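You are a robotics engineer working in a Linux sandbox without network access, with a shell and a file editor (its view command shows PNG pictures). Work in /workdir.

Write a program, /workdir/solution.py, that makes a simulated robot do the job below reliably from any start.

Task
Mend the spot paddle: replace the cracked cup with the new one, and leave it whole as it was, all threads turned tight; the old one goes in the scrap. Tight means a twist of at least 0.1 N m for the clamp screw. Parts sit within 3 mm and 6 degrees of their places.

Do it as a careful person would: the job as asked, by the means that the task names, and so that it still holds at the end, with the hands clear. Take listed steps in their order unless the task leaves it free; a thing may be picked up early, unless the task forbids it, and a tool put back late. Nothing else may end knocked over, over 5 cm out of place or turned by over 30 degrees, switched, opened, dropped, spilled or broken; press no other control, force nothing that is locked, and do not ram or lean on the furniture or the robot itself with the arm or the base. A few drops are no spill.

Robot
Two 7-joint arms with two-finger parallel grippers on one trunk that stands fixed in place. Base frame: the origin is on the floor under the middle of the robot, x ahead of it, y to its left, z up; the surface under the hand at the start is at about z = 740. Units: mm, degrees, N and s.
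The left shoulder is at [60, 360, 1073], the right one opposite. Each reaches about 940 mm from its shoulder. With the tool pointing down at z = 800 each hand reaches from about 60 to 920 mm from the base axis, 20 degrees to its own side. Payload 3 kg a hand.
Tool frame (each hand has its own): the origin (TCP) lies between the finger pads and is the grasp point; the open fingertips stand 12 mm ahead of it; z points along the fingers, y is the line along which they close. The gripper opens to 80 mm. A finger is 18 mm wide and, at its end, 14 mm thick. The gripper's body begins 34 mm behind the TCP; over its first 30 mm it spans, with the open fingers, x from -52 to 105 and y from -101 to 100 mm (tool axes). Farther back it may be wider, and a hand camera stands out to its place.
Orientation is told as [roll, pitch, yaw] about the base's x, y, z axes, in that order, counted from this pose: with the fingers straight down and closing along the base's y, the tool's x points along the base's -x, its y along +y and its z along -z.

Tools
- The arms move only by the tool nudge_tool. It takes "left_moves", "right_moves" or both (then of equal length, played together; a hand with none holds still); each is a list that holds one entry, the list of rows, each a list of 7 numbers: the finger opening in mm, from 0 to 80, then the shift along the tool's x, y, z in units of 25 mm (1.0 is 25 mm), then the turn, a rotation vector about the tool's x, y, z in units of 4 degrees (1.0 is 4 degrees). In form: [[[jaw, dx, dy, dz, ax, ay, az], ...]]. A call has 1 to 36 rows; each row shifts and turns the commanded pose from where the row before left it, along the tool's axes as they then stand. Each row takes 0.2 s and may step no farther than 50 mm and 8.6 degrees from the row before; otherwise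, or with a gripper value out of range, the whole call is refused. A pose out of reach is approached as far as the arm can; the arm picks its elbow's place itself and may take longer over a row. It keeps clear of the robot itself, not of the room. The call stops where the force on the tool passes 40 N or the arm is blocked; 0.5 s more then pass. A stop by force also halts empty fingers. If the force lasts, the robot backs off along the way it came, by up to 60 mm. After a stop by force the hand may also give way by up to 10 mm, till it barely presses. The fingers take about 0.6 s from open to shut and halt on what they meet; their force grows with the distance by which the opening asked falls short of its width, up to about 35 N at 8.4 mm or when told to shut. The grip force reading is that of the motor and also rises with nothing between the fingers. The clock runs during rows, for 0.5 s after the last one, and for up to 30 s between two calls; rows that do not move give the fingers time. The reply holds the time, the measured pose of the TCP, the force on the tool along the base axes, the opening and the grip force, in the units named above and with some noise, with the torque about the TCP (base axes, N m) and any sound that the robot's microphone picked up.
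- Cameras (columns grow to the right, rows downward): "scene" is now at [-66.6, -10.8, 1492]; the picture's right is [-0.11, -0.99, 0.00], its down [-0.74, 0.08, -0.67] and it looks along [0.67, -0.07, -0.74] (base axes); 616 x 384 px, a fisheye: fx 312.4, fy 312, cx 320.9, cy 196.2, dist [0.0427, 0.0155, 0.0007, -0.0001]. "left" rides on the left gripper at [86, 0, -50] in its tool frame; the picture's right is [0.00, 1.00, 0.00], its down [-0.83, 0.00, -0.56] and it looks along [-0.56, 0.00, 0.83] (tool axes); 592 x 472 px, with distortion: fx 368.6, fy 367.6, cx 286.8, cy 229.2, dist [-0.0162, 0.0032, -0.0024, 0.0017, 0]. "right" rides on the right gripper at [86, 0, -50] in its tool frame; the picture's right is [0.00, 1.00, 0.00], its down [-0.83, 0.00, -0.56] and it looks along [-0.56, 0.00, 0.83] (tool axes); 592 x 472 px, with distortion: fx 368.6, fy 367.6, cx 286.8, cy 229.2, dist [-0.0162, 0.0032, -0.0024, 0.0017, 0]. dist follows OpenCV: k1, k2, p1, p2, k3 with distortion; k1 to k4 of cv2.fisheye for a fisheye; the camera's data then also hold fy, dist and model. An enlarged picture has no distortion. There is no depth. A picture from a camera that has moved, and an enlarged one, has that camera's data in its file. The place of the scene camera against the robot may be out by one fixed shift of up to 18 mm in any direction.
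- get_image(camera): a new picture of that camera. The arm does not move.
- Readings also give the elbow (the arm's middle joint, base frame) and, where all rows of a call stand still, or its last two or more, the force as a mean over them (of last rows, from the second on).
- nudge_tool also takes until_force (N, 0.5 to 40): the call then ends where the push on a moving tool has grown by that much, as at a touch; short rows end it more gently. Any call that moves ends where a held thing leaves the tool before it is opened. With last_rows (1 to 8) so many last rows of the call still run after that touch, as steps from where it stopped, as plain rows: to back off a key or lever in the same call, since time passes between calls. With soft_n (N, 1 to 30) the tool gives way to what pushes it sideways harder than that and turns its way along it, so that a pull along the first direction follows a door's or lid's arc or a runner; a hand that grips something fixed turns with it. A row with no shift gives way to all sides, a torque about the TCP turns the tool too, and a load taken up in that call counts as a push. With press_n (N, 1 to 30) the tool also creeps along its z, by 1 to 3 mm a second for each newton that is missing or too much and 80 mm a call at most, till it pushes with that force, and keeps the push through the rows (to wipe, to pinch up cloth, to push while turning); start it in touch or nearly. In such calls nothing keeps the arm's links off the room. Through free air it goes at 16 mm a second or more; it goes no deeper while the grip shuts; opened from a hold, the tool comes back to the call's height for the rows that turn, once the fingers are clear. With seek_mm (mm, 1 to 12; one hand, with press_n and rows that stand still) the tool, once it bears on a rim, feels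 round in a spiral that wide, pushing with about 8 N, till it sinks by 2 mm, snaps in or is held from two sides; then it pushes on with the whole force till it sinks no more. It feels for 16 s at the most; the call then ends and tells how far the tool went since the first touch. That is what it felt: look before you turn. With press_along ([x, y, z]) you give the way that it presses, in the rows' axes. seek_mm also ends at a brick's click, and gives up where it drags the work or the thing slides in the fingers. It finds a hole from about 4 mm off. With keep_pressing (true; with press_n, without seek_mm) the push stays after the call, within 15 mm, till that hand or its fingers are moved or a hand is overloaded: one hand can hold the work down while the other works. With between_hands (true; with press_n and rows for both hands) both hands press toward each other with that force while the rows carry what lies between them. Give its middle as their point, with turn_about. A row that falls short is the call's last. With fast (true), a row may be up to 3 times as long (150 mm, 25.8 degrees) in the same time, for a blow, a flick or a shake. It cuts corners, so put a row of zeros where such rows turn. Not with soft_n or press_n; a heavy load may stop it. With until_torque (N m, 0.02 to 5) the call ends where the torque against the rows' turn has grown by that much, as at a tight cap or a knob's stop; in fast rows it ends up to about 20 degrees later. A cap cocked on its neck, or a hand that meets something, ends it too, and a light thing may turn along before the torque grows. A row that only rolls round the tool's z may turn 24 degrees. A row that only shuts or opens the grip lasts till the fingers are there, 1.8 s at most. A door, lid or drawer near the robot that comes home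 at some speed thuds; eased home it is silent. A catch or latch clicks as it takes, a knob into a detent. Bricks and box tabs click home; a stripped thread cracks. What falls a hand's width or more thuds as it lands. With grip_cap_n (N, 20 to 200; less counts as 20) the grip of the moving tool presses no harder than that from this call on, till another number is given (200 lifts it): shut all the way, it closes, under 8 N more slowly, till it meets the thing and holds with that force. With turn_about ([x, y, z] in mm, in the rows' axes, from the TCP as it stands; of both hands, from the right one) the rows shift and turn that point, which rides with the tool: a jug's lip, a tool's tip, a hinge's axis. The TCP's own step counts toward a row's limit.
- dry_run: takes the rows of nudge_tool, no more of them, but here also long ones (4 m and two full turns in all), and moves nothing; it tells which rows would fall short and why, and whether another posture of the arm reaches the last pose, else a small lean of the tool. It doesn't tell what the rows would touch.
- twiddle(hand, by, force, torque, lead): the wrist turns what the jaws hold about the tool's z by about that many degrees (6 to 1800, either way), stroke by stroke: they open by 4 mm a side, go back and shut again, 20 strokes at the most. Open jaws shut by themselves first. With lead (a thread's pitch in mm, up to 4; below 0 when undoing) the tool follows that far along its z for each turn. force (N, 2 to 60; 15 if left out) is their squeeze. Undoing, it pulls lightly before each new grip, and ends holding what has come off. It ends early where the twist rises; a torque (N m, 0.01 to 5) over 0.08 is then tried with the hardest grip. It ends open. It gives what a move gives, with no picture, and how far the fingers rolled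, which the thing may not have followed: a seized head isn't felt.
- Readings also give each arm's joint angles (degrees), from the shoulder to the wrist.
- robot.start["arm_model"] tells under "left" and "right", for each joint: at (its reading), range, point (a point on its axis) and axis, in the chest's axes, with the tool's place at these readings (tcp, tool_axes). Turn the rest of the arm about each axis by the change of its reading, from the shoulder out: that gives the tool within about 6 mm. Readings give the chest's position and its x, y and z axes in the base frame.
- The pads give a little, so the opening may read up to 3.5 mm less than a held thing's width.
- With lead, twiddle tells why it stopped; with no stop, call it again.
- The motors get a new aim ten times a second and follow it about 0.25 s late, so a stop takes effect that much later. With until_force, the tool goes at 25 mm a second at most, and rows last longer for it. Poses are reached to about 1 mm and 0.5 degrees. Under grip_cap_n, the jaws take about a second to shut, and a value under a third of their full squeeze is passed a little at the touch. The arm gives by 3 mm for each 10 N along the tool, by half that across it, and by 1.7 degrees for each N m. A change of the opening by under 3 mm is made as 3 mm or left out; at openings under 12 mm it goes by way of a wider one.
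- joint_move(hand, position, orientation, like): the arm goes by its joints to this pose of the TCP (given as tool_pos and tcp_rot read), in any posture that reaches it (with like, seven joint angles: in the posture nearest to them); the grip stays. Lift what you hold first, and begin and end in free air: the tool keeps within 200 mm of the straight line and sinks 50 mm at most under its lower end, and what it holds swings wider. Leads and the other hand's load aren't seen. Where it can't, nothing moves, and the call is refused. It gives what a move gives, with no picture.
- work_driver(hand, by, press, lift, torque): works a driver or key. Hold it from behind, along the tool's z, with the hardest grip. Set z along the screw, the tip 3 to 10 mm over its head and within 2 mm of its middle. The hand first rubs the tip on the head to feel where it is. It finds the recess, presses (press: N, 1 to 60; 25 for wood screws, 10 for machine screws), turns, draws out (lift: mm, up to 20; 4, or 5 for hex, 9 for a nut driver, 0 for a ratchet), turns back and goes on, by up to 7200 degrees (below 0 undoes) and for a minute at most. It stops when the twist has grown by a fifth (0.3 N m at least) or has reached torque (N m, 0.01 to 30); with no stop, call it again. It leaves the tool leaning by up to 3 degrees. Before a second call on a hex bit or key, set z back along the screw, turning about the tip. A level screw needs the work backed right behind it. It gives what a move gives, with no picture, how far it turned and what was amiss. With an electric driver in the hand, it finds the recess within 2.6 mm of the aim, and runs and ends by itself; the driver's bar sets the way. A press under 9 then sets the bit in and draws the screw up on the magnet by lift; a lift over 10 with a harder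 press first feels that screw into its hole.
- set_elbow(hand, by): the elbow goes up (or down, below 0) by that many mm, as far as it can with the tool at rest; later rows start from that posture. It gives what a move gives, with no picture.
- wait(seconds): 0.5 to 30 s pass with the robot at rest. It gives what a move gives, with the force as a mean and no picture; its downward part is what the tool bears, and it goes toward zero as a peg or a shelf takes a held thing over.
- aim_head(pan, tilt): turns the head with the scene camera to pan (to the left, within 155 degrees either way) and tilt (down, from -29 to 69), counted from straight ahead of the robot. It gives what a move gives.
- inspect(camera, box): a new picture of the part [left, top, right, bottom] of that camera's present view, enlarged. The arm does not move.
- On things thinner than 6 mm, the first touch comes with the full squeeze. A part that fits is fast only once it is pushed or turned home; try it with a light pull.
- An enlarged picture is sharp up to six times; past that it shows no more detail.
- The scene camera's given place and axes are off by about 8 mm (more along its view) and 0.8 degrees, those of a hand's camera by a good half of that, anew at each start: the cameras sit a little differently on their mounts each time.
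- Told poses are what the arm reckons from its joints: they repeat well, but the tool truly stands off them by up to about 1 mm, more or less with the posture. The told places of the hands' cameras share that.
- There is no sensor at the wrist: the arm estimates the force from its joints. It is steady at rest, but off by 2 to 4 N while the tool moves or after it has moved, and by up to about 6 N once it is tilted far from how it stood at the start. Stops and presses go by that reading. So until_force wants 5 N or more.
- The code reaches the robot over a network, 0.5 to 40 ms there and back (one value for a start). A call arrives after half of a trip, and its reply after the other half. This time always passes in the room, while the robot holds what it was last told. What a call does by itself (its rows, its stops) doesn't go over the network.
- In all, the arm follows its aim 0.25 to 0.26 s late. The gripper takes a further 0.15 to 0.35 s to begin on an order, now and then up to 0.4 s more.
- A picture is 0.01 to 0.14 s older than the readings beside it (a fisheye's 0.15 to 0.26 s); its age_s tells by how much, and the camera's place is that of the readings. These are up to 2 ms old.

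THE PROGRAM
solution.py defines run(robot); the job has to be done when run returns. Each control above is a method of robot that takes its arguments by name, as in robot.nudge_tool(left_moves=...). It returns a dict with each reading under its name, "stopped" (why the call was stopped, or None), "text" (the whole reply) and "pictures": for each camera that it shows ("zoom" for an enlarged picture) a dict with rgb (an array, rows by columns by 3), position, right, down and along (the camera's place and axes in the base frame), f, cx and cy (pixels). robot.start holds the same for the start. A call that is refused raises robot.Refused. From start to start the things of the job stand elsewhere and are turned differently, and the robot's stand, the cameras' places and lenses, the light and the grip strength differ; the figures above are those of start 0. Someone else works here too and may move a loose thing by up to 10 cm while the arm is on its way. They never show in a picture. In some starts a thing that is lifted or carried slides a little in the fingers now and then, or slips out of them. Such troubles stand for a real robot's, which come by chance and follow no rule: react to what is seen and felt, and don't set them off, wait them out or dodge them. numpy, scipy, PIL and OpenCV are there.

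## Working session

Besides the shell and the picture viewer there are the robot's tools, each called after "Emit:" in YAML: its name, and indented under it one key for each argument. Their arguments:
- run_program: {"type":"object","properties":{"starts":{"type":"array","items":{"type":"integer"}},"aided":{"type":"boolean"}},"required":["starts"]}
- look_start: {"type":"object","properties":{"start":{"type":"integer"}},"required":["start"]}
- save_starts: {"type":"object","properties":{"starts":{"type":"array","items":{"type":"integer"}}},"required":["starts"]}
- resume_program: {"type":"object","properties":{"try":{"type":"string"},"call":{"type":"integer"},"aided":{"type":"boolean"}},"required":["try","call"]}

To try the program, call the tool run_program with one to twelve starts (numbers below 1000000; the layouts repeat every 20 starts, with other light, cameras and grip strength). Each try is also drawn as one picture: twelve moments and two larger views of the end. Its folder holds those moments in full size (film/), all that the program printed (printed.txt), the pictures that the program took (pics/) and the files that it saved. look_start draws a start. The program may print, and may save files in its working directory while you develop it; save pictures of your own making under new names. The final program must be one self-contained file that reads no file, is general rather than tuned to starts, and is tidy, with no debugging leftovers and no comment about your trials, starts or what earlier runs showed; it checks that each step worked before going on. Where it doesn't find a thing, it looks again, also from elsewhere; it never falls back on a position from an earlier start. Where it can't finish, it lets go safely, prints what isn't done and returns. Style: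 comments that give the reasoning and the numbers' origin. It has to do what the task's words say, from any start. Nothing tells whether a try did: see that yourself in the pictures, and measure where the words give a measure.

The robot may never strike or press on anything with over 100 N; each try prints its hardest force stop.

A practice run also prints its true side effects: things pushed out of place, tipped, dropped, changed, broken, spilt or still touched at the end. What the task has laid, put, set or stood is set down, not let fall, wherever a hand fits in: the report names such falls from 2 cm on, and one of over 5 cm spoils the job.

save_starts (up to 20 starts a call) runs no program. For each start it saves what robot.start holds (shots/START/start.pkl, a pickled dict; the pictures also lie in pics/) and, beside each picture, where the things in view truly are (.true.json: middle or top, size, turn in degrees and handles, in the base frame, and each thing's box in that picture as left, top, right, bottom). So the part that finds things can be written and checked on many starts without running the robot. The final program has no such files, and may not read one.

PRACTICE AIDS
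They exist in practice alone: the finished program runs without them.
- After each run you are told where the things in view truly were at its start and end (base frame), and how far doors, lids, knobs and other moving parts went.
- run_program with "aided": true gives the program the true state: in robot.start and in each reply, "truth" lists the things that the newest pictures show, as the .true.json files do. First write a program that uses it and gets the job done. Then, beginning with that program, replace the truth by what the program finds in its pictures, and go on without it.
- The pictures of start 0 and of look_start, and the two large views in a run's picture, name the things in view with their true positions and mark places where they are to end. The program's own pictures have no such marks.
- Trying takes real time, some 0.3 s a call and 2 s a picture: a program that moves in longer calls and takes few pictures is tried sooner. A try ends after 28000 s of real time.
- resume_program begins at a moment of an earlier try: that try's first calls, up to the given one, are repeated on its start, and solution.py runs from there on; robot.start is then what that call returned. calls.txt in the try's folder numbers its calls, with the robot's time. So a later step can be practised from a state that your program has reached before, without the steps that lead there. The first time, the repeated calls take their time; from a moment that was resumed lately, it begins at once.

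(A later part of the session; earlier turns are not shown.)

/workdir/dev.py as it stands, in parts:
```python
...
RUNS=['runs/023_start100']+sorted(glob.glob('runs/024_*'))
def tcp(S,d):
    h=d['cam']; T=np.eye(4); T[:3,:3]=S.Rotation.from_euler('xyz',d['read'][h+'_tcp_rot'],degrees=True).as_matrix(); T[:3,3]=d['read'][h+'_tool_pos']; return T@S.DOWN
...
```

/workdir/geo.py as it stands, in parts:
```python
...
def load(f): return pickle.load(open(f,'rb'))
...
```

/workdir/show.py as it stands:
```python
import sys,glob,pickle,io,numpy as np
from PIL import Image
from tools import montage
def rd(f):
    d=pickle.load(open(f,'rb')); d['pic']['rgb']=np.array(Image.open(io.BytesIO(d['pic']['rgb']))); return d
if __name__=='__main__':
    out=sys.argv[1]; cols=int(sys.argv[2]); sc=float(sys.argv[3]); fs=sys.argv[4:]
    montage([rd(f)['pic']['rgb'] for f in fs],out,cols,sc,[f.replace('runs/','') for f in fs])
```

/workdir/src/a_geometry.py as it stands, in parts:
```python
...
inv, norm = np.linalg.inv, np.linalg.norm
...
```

View /workdir/tmp/a.png

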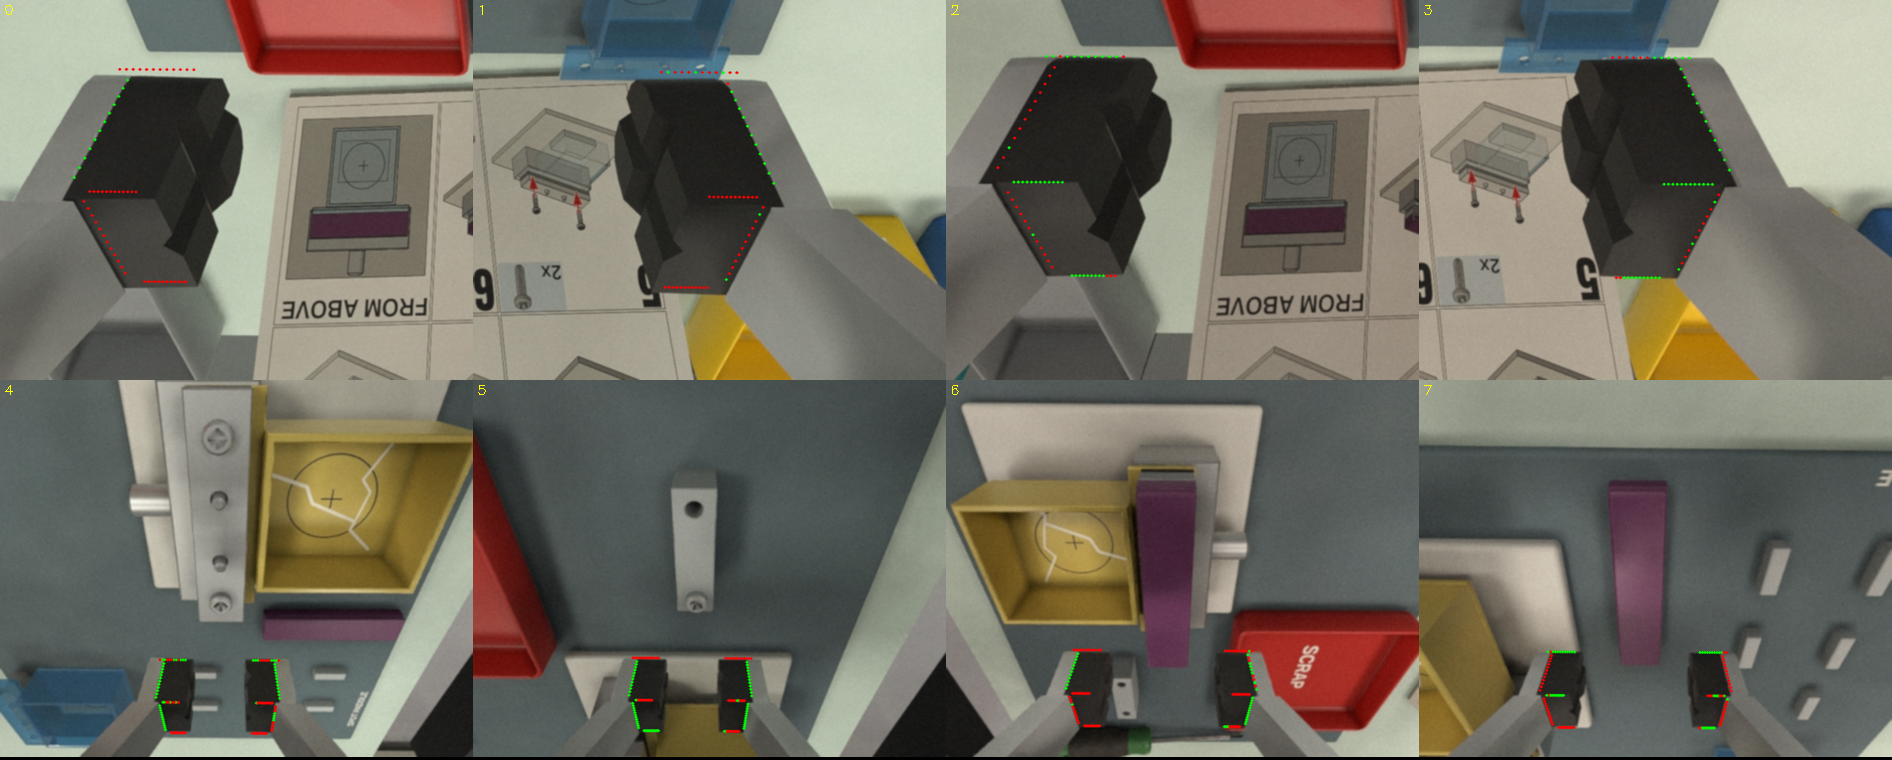

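```bash
cd /workdir; cat > t2.py <<'E'
from dims import *
for run in RUNS[:7]:
  for h in('left','right'):
    V=[]
    for f in sorted(glob.glob(run+'/*.pkl')):
        d=pickle.load(open(f,'rb'))
        if d['cam']!=h: continue
        p=d['pic']; T=np.eye(4); T[:3,:3]=Rotation.from_matrix(np.c_[p['right'],p['down'],p['along']]).as_matrix(); T[:3,3]=p['position']
        M=inv(tcp(S,d))@T; V.append(np.r_[M[:3,3],Rotation.from_matrix(M[:3,:3]).as_euler('xyz',degrees=True)]); fl=p['f'] if not d['zoom'] else fl
    V=np.array(V); print(run[-3:],h,np.median(V,0).round(2),V.std(0).round(2),fl)
for i in(0,1,2,3):
    s=pickle.load(open(f'shots/{i}/start.pkl','rb'))
    for h in('left','right'):
        p=s['pictures'][h]; T=np.eye(4); T[:3,:3]=Rotation.from_matrix(np.c_[p['right'],p['down'],p['along']]).as_matrix(); T[:3,3]=p['position']
        M=inv(tcp(S,dict(cam=h,read=s)))@T; print(i,h,np.r_[M[:3,3],Rotation.from_matrix(M[:3,:3]).as_euler('xyz',degrees=True)].round(2),s[h+'_tcp_rot'],p['f'],p['rgb'].shape)
E
python3 t2.py
```

```text
100 left [ 8.556e+01 -1.900e-01 -5.070e+01 -3.422e+01 -5.000e-02  9.004e+01] [0.37 0.5  0.15 0.04 0.05 0.03] 368.6
100 right [ 8.729e+01 -6.100e-01 -4.997e+01 -3.422e+01  2.000e-02  9.007e+01] [0.66 0.76 0.12 0.04 0.04 0.03] 368.6
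101 left [ 8.537e+01  6.000e-02 -5.080e+01 -3.419e+01 -2.000e-02  9.005e+01] [0.45 0.57 0.16 0.04 0.06 0.03] 368.6
101 right [ 8.691e+01 -8.600e-01 -4.985e+01 -3.424e+01  2.000e-02  9.006e+01] [0.95 0.79 0.12 0.04 0.06 0.03] 368.6
102 left [ 8.547e+01  2.900e-01 -5.070e+01 -3.412e+01 -5.000e-02  8.992e+01] [0.32 0.51 0.14 0.06 0.1  0.02] 368.6
102 right [ 8.630e+01 -1.090e+00 -4.997e+01 -3.432e+01  6.000e-02  8.990e+01] [0.84 0.63 0.15 0.09 0.09 0.03] 368.6
103 left [ 8.649e+01  4.700e-01 -5.070e+01 -3.418e+01  4.000e-02  8.998e+01] [0.46 0.36 0.16 0.05 0.05 0.03] 368.6
103 right [ 8.536e+01 -3.000e-01 -5.015e+01 -3.425e+01 -3.000e-02  8.998e+01] [0.48 0.6  0.17 0.04 0.07 0.04] 368.6
104 left [ 8.560e+01  7.400e-01 -5.080e+01 -3.416e+01 -7.000e-02  8.990e+01] [0.56 0.58 0.15 0.07 0.06 0.03] 368.6
104 right [ 8.588e+01 -1.180e+00 -5.000e+01 -3.428e+01  6.000e-02  8.992e+01] [0.97 0.68 0.17 0.05 0.06 0.03] 368.6
105 left [ 8.631e+01 -6.200e-01 -5.070e+01 -3.420e+01 -2.000e-02  9.003e+01] [0.39 0.47 0.16 0.04 0.04 0.03] 368.6
105 right [ 8.679e+01  7.900e-01 -5.015e+01 -3.422e+01  2.000e-02  9.001e+01] [0.54 0.8  0.21 0.03 0.04 0.03] 368.6
106 left [ 8.860e+01  1.000e-01 -4.861e+01 -3.423e+01  1.000e-02  9.009e+01] [0.36 0.34 0.16 0.03 0.03 0.03] 368.6
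106 right [ 8.671e+01 -4.500e-01 -5.007e+01 -3.422e+01  1.000e-02  9.011e+01] [0.64 0.5  0.17 0.05 0.04 0.03] 368.6
0 left [ 8.570e+01 -1.000e+00 -5.080e+01 -3.422e+01  1.000e-02  9.007e+01] [0.0, 0.0, 0.0] 368.6 (472, 592, 3)
0 right [ 8.490e+01 -4.000e-01 -4.980e+01 -3.420e+01  3.000e-02  9.007e+01] [0.0, 0.0, 0.0] 368.6 (472, 592, 3)
1 left [ 8.610e+01  3.500e-01 -4.960e+01 -3.418e+01 -1.000e-02  8.989e+01] [0.0, 0.0, -0.1] 368.6 (472, 592, 3)
1 right [ 8.74e+01 -5.50e-01 -4.99e+01 -3.42e+01 -2.00e-02  9.00e+01] [0.0, 0.0, 0.1] 368.6 (472, 592, 3)
2 left [ 8.640e+01  7.000e-01 -5.090e+01 -3.421e+01  3.000e-02  9.004e+01] [0.0, 0.0, 0.0] 368.6 (472, 592, 3)
2 right [ 8.729e+01  3.000e-01 -5.025e+01 -3.425e+01  9.000e-02  9.004e+01] [0.0, 0.1, -0.2] 368.6 (472, 592, 3)
3 left [ 8.520e+01 -3.000e-01 -5.070e+01 -3.422e+01  1.000e-02  8.998e+01] [0.0, 0.0, 0.0] 368.6 (472, 592, 3)
3 right [ 8.531e+01  9.000e-01 -4.985e+01 -3.426e+01  1.000e-02  9.000e+01] [0.0, -0.1, 0.0] 368.6 (472, 592, 3)
```

```bash
cd /workdir; ls; wc -l src/*.py dev.py dims.py; cat src/a_geometry.py src/b_shapes.py
```

```text
__pycache__
ba.py
ba1.py
base.py
cal0.py
dev.py
dims.py
ex.py
fit0.py
geo.py
m1.py
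m2.py
pics
runs
shots
show.py
solution.py
src
start0
t1.py
t2.py
tmp
tools.py
v.py
   64 src/a_geometry.py
   82 src/b_shapes.py
  154 src/c_vision.py
  103 src/d_arm.py
  152 src/x_aided.py
   26 dev.py
   60 dims.py
  641 total
"""Mend the spot paddle: put the new cup in place of the cracked one.

Units are mm, degrees and N.  Poses are 4 x 4 matrices.
"""
from functools import cached_property
from itertools import product

import cv2
import numpy as np
from scipy.spatial.transform import Rotation


class Trouble(Exception):
    """A step did not work and cannot be put right."""


# ------------------------------------------------------------------ geometry

def pose(x=0.0, y=0.0, z=0.0, yaw=0.0):
    return nudge([x, y, z, 0, 0, yaw])


def nudge(v):
    """The pose of a shift v[:3] and a rotation vector v[3:]."""
    T = np.eye(4)
    T[:3, :3] = cv2.Rodrigues(np.radians(np.array(v[3:], float)))[0]
    T[:3, 3] = v[:3]
    return T


def as_nudge(T):
    return np.r_[T[:3, 3], Rotation.from_matrix(T[:3, :3]).as_rotvec(degrees=True)]


def raised(T, dz):
    return pose(z=dz) @ T


def turned(T, yaw):
    """The pose turned about the upright through its own origin."""
    return pose(*T[:3, 3], yaw) @ pose(*-T[:3, 3]) @ T


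def carry(T, points):
    return points @ T[:3, :3].T + T[:3, 3]


def heading(T):
    """The yaw, read from the y axis, which stays level when a tool pitches."""
    return np.degrees(np.arctan2(-T[0, 1], T[1, 1]))


def wrap(angle):
    return (angle + 180) % 360 - 180


def apart(A, B):
    """The distance and the angle between two poses."""
    v = as_nudge(inv(A) @ B)
    return norm(v[:3]), norm(v[3:])


inv, norm = np.linalg.inv, np.linalg.norm
DOWN = np.diag([-1.0, 1.0, -1.0, 1.0])  # the tool at roll, pitch, yaw = 0


# -------------------------------------------------------------------- shapes

class Shape:
    """What a thing shows and what it hides, in its own frame.

    A row of `edges` is a point, the edge's direction there, the normals of
    the two faces that meet in it, and 1 if it shows only as an outline.
    A row of `spots` is a point on a face, its normal and its colour.
    `solids` are boxes, each a pose and three half sizes.
    """

    def __init__(self, edges=(), spots=(), solids=()):
        self.edges = np.reshape(edges, (-1, 13))
        self.spots = np.reshape(spots, (-1, 7))
        self.solids = list(solids)

    def __add__(self, other):
        return Shape(np.r_[self.edges, other.edges], np.r_[self.spots, other.spots], self.solids + other.solids)

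    def at(self, T):
        def moved(rows):
            turned = rows[:, :-1].reshape(-1, 3) @ T[:3, :3].T
            rows = np.c_[turned.reshape(len(rows), rows.shape[1] - 1), rows[:, -1]]
            rows[:, :3] += T[:3, 3]
            return rows
        return Shape(moved(self.edges), moved(self.spots), [(T @ S, half) for S, half in self.solids])

    def only(self, test):
        """The same solids, with just the edge points that pass test(x, y, z)."""
        return Shape(self.edges[test(*self.edges[:, :3].T)], self.spots, self.solids)


def spread(low, high, step):
    """Points about `step` apart that keep half a step off both ends."""
    count = max(2, round((high - low) / step))
    return low + (np.arange(count) + 0.5) * (high - low) / count


def box(x, y, z, colour=None, rounded=0.0, step=3.0):
    low, high = np.transpose([x, y, z]).astype(float)
    middle, half, axes = (low + high) / 2, (high - low) / 2, np.eye(3)
    # A rounded edge has no crease to see; three outlines stand in for it.
    sectors = np.radians([(0, 30), (30, 60), (60, 90)] if rounded else [(0, 90)])
    edges, spots = [], []
    for i, j, k in (0, 1, 2), (1, 2, 0), (2, 0, 1):
        for a, b in product((axes[j], -axes[j]), (axes[k], -axes[k])):
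            for first, last in sectors:
                n1, n2, out = (a * np.cos(t) + b * np.sin(t) for t in (first, last, (first + last) / 2))
                corner = middle + (a + b) * (half - rounded) + out * rounded
                edges += [np.r_[corner + axes[i] * s, axes[i], n1, n2, rounded > 0]
                          for s in spread(rounded - half[i], half[i] - rounded, step)]
        if colour is not None and min(half[j], half[k]) > 4:
            spots += [np.r_[middle + n * half + axes[j] * s + axes[k] * t, n, colour] for n in (axes[i], -axes[i])
                      for s in spread(-half[j], half[j], 4 * step) for t in spread(-half[k], half[k], 4 * step)]
    return Shape(edges, spots, [(pose(*middle), half - 0.8 * rounded)])


def spokes(count):
    angles = np.arange(count) * 2 * np.pi / count
    return np.c_[np.cos(angles), np.sin(angles), 0 * angles]


def ring(x, y, z, radius, facing=1):
    """The rim of a hole in a face that looks up (or down)."""
    up = np.array([0, 0, facing])
    return Shape([np.r_[[x, y, z] + radius * out, np.cross(up, out), up, up, 0] for out in spokes(14)])


def rod(x, y, z, radius, step=2.0):
    """The outline of an upright cylinder."""
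    rays = spokes(32)
    edges = [np.r_[[x, y, height] + radius * (a + b) / norm(a + b), 0, 0, 1, a, b, 1]
             for a, b in zip(rays, np.roll(rays, 1, 0)) for height in spread(*z, step)]
    return Shape(edges, solids=[(pose(x, y, np.mean(z)), np.array([0.8 * radius, 0.8 * radius, np.ptp(z) / 2]))])


def disc(x, y, z, radius, facing=1):
    """The rim of a cylinder's end."""
    up = np.array([0, 0, facing])
    return Shape([np.r_[[x, y, z] + radius * out, np.cross(up, out), up, out, 0] for out in spokes(20)])
```

```bash
cd /workdir; cat src/c_vision.py src/d_arm.py
```

```text
# -------------------------------------------------------------------- vision

class View:
    """A picture without distortion, and where it was taken from."""

    def __init__(self, picture, mount=np.eye(4), hiding=Shape()):
        rgb = np.asarray(picture["rgb"], np.uint8)
        self.focal = np.array([picture["f"], picture.get("fy", picture["f"])])
        self.centre = np.array([picture["cx"], picture["cy"]])
        self.size = np.array(rgb.shape[1::-1])
        if picture.get("dist") is not None:
            K = np.r_[np.c_[np.diag(self.focal), self.centre], [[0, 0, 1]]]
            maps = cv2.initUndistortRectifyMap(K, np.array(picture["dist"]), None, K, tuple(self.size), cv2.CV_32FC1)
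            rgb = cv2.remap(rgb, *maps, cv2.INTER_CUBIC, borderMode=cv2.BORDER_REPLICATE)
        self.rgb = cv2.GaussianBlur(rgb.astype(np.float32), (0, 0), 0.7)
        self.told = np.eye(4)
        self.told[:3, :3] = Rotation.from_matrix(np.c_[picture["right"], picture["down"], picture["along"]]).as_matrix()
        self.told[:3, 3] = picture["position"]
        self.pose = self.told @ mount
        self.hiding = hiding  # what rides in front of the camera
        # Most of a picture is flat, so the median slope measures its grain.
        self.grain = float(np.median(norm(np.gradient(self.rgb[::4], axis=1), axis=2)))

    @cached_property
    def distances(self):
        """For 8 directions, how far each pixel is from an edge that runs that way."""
        dx, dy = (cv2.Sobel(self.rgb, cv2.CV_32F, *order) for order in ((1, 0), (0, 1)))
        # Sobel's kernel multiplies the slope by 8.
        thin = cv2.Canny(dx.astype(np.int16), dy.astype(np.int16), 8 * (1 + self.grain), 8 * (2 + 2 * self.grain), L2gradient=True)
        angle = np.arctan2(2 * np.sum(dx * dy, 2), np.sum(dx * dx - dy * dy, 2)) / np.pi * 4 + 4
        others = [(thin == 0) | (abs((angle - k + 4) % 8 - 4) > 0.9) for k in range(8)]
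        return np.array([cv2.distanceTransform(np.uint8(m), cv2.DIST_L2, 3).clip(0, 50) for m in others], np.float16)

    def pixels(self, points, T=np.eye(4)):
        """Where points, given in the frame T, fall in the picture."""
        seen = carry(inv(self.pose) @ T, points)
        return seen[..., :2] / np.maximum(seen[..., 2:], 1) * self.focal + self.centre

    def inside(self, uv, margin=4):
        return np.all((uv > margin) & (uv < self.size - 1 - margin), axis=-1)

    def clear(self, points, T, solids):
        """Which points are in the picture with no solid before them."""
        points = carry(T, points)
        free = self.inside(self.pixels(points))
        rays = self.pose[:3, 3] - points
        for S, half in solids:
            start, way = carry(inv(S), points), rays @ S[:3, :3] + 1e-9
            # Solids are shrunk a little, or each would hide its own edges.
            near, far = np.sort([(side * (half - 0.2) - start) / way for side in (-1, 1)], axis=0)
            free &= near.max(1).clip(0) > far.min(1).clip(None, 1)
        return free

    def shown(self, shape, T, around):
        """The edge points and the spots of a shape that this view can see."""
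        eye = carry(inv(T), self.pose[:3, 3])
        solids = [(T @ S, half) for S, half in shape.solids] + around.solids + self.hiding.solids
        edges, spots = shape.edges, shape.spots
        a, b = (np.sum((eye - edges[:, :3]) * edges[:, k:k + 3], 1) > 0 for k in (6, 9))
        edges = edges[np.where(edges[:, 12] > 0, a != b, a | b)]
        rays = eye - spots[:, :3]
        spots = spots[np.sum(rays * spots[:, 3:6], 1) > 0.2 * norm(rays, axis=1)]
        free = self.clear(np.r_[edges[:, :3], spots[:, :3]], T, solids)
        return edges[free[:len(edges)]], spots[free[len(edges):]]

    def trace(self, edges, T):
        """The edge points in the picture, and the edges' directions there."""
        uv = self.pixels(edges[:, :3], T)
        along = self.pixels(edges[:, :3] + 0.1 * edges[:, 3:6], T) - uv
        return uv, along / (norm(along, axis=1, keepdims=True) + 1e-9)

    def match(self, edges, T, reach):
        """For each edge point the picture's likeliest edge within `reach` pixels.

        Gives its place, the direction across it, and a weight from 0 to 1.
        """
        uv, along = self.trace(edges, T)
        across = along[:, ::-1] * [1, -1]
        if not len(uv):
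            return uv, across, np.zeros(0)
        offsets = np.arange(-reach - 1, reach + 1.1, 0.5)
        lines = uv[:, None] + offsets[:, None] * across[:, None]
        profile = sum(cv2.remap(self.rgb, (lines + s * along[:, None]).astype(np.float32), None, cv2.INTER_CUBIC,
                                borderMode=cv2.BORDER_REPLICATE) for s in (-1.5, 0, 1.5)) / 3
        slope = norm(profile[:, 2:] - profile[:, :-2], axis=2)
        before, peak, after = slope[:, :-2], slope[:, 1:-1], slope[:, 2:]
        strength = (peak - 2 * self.grain).clip(0) * ((peak >= before) & (peak > after))
        strength /= strength + 3 * self.grain + 2
        best = np.arange(len(uv)), np.argmax(strength / (1 + 2 * (offsets[2:-2] / reach) ** 2), 1)
        between = (after - before)[best] / (2 * peak - before - after)[best].clip(1e-6) / 4
        return uv + (offsets[2:-2][best[1]] + between.clip(-0.3, 0.3))[:, None] * across, across, strength[best]

    def rate(self, shape, T, shifts, around, slack):
        """How well the shape suits the picture, from 0 to 1, at T moved by each shift."""
        edges, spots = self.shown(shape, T, around)
        if len(edges) < 8:
            return np.zeros(len(shifts))
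        edges = edges[np.unique(np.linspace(0, len(edges) - 1, 160).astype(int))]
        along = self.trace(edges, T)[1]
        runs = np.round(np.arctan2(along[:, 1], along[:, 0]) / np.pi * 8).astype(int) % 8
        uv = self.pixels(carry(T, edges[:, :3]) + shifts[:, None])
        u, v = np.moveaxis(uv.round().clip(0, self.size - 1).astype(int), 2, 0)
        slack = 1.5 + slack * self.focal[0] / norm(T[:3, 3] - self.pose[:3, 3])
        return np.mean((1 - self.distances[runs, v, u].astype(np.float32) / slack).clip(0) * self.inside(uv), 1)


def search(shape, T, views, span, turn, around=Shape()):
    """The best pose within `span` mm along the table and `turn` degrees, on ever finer grids."""
    radius = np.sqrt(np.mean(np.sum(shape.edges[:, :2] ** 2, 1)))
    while True:
        step = max(span / 7, 0.7)
        turns = max(1, round(turn / np.degrees(step / radius) / 1.5)) if turn else 0
        line = np.arange(-span, span + step / 2, step)
        shifts = np.array([(x, y, 0) for x in line for y in line])
        poses = [turned(T, yaw) for yaw in np.linspace(-turn, turn, 2 * turns + 1)]
        marks = np.array([sum(view.rate(shape, P, shifts, around, step) for view in views) for P in poses])
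        i, j = np.unravel_index(marks.argmax(), marks.shape)
        T = pose(*shifts[j]) @ poses[i]
        if step < 1.5:
            return T, marks[i, j] / len(views)
        span, turn = 1.5 * step, turn and 1.2 * turn / turns


def adjust(sightings, doubt, around=Shape(), reaches=(5, 3, 2, 1.5)):
    """Finds the numbers p that lay the shapes' edges on the pictures' edges.

    `sightings` are (view, shape, function from p to the shape's pose);
    `doubt` tells how far from 0 each number may well be.  Gives p and, for
    each sighting, the share of its edge points that were found in place.
    """
    doubt = np.asarray(doubt, float)
    p, loose = np.zeros(len(doubt)), np.flatnonzero(doubt)
    shown = [view.shown(shape, where(p), around)[0] for view, shape, where in sightings]
    for reach in reaches:
        errors, slopes, weights = [], [], []
        for (view, _, where), edges in zip(sightings, shown):
            found, across, weight = view.match(edges, where(p), reach)
            off = [np.sum((view.pixels(edges[:, :3], where(q)) - found) * across, 1)
                   for q in (p, *(p + 0.01 * np.eye(len(p))[loose]))]
            errors.append(off[0])
            slopes.append((np.transpose(off[1:]) - off[0][:, None]) / 0.01)
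            weights.append(weight)
        error, slope, weight = map(np.concatenate, (errors, slopes, weights))
        step, prior = np.zeros(len(loose)), np.diag(doubt[loose] ** -2.0)
        for _ in range(4):
            # Stray matches fade out.  Neighbouring points err alike, so each
            # counts as if it were good to 1.5 pixels only.
            trust = weight / (1 + ((error + slope @ step) / (0.3 * reach)) ** 2) ** 2 / 1.5 ** 2
            step = -np.linalg.solve(slope.T * trust @ slope + prior, slope.T * trust @ error + prior @ p[loose])
        p[loose] += step
    return p, [np.sum((abs(e + s @ step) < 1) & (w > 0.1)) / max(len(e), 20)
               for e, s, w in zip(errors, slopes, weights)]


# ---------------------------------------------------------------------- arms

class Arm:
    """One arm, moved to poses in the base frame."""

    def __init__(self, robot, name):
        self.robot, self.name = robot, name
        self.side = 1 if name == "left" else -1
        self.shoulder = np.array([60.0, 360.0 * self.side])
        self.reply = robot.start
        self.jaw = 80.0
        # Rows add to the pose last commanded, not to the one reached, so
        # that pose is kept account of here.
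        self.aim, self.yaw, self.trusted = self.pose, heading(self.pose), 1
        self.mount = np.eye(4)  # the camera's true pose against its told one

    def reading(self, what):
        return self.reply[f"{self.name}_{what}"]

    @property
    def pose(self):
        T = np.eye(4)
        T[:3, :3] = Rotation.from_euler("xyz", self.reading("tcp_rot"), degrees=True).as_matrix()
        T[:3, 3] = self.reading("tool_pos")
        return T @ DOWN

    @property
    def gap(self):
        return self.reading("finger_gap")

    @property
    def lag(self):
        """How far the tool is held above its aim; it pushes with 3.3 N a mm."""
        return self.pose[2, 3] - self.aim[2, 3]

    def send(self, steps, free=False, **options):
        """Plays (opening, step) pairs.  False if the arm was stopped."""
        for first in range(0, len(steps), 36):
            some = steps[first:first + 36]
            rows = [[float(jaw), *map(float, np.divide(v, [25, 25, 25, 4, 4, 4]))] for jaw, v in some]
            self.reply = self.robot.nudge_tool(**{self.name + "_moves": [rows]}, **options)
            for self.jaw, v in some:
                self.set_aim(self.aim @ nudge(v))
            if self.reply["stopped"]:
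                self.set_aim(self.pose)
                self.trusted = 1
                return False
        if free:
            # In free air the reading is the aim plus some 0.5 mm and 0.3
            # degrees of joint friction.  Angles are averaged for longer,
            # since their error grows into a shift on every long move.
            self.trusted = min(self.trusted + 1, 12)
            error = as_nudge(inv(self.aim) @ self.pose)
            if norm(error[:3]) > 6 or norm(error[3:]) > 3:
                self.set_aim(self.pose)
                self.trusted = 1
                return False
            self.set_aim(self.aim @ nudge(np.r_[error[:3] / 2, error[3:] / self.trusted]))
        return True

    def set_aim(self, T):
        self.aim = T
        self.yaw += wrap(heading(T) - self.yaw)

    def wrist_yaw(self, T):
        """The pose's yaw, unwound to lie within the last joint's range."""
        out = T[:2, 3] - self.shoulder
        # That range is -209 to 119 degrees: its middle lies 45 degrees inward.
        middle = np.degrees(np.arctan2(out[1], out[0])) - 45 * self.side
        return middle + wrap(heading(T) - middle)

    def line(self, A, yaw_a, B, yaw_b, stride):
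        """The steps of a straight move, at most `stride` mm and 8 degrees each."""
        lean_a, lean_b = (pose(yaw=-yaw) @ T for yaw, T in ((yaw_a, A), (yaw_b, B)))
        lean = np.r_[0, 0, 0, as_nudge(inv(lean_a) @ lean_b)[3:]]
        count = int(max(norm(B[:3, 3] - A[:3, 3]) / stride, (abs(yaw_b - yaw_a) + norm(lean)) / 8)) + 1
        way = []
        for t in np.linspace(0, 1, count + 1):
            T = pose(yaw=yaw_a + t * (yaw_b - yaw_a)) @ lean_a @ nudge(t * lean)
            T[:3, 3] = (1 - t) * A[:3, 3] + t * B[:3, 3]
            way.append(T)
        return [(self.jaw, as_nudge(inv(a) @ b)) for a, b in zip(way, way[1:])]

    def move(self, goal, stride=10, rest=0, free=True, **options):
        """Goes straight to a pose nearby; `rest` more rows let the arm settle."""
        yaw = self.yaw + wrap(heading(goal) - self.yaw)
        steps = self.line(self.aim, self.yaw, goal, yaw, stride)
        return self.send(steps + [(self.jaw, np.zeros(6))] * rest, free, **options)

    def travel(self, goal, height, stride=35):
        """Goes up to that height, across, and down to the pose."""
        height = max(height, min(self.aim[2, 3], goal[2, 3]))
        start, end = (raised(T, max(0, height - T[2, 3])) for T in (self.aim, goal))
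        yaw = self.wrist_yaw(goal)
        steps = self.line(self.aim, self.yaw, start, self.yaw, 20)
        steps += self.line(start, self.yaw, end, yaw, stride)
        steps += self.line(end, yaw, goal, yaw, 20)
        return self.send(steps + [(self.jaw, np.zeros(6))] * 2, free=True)

    def grip(self, jaw):
        return self.send([(jaw, np.zeros(6))])
```

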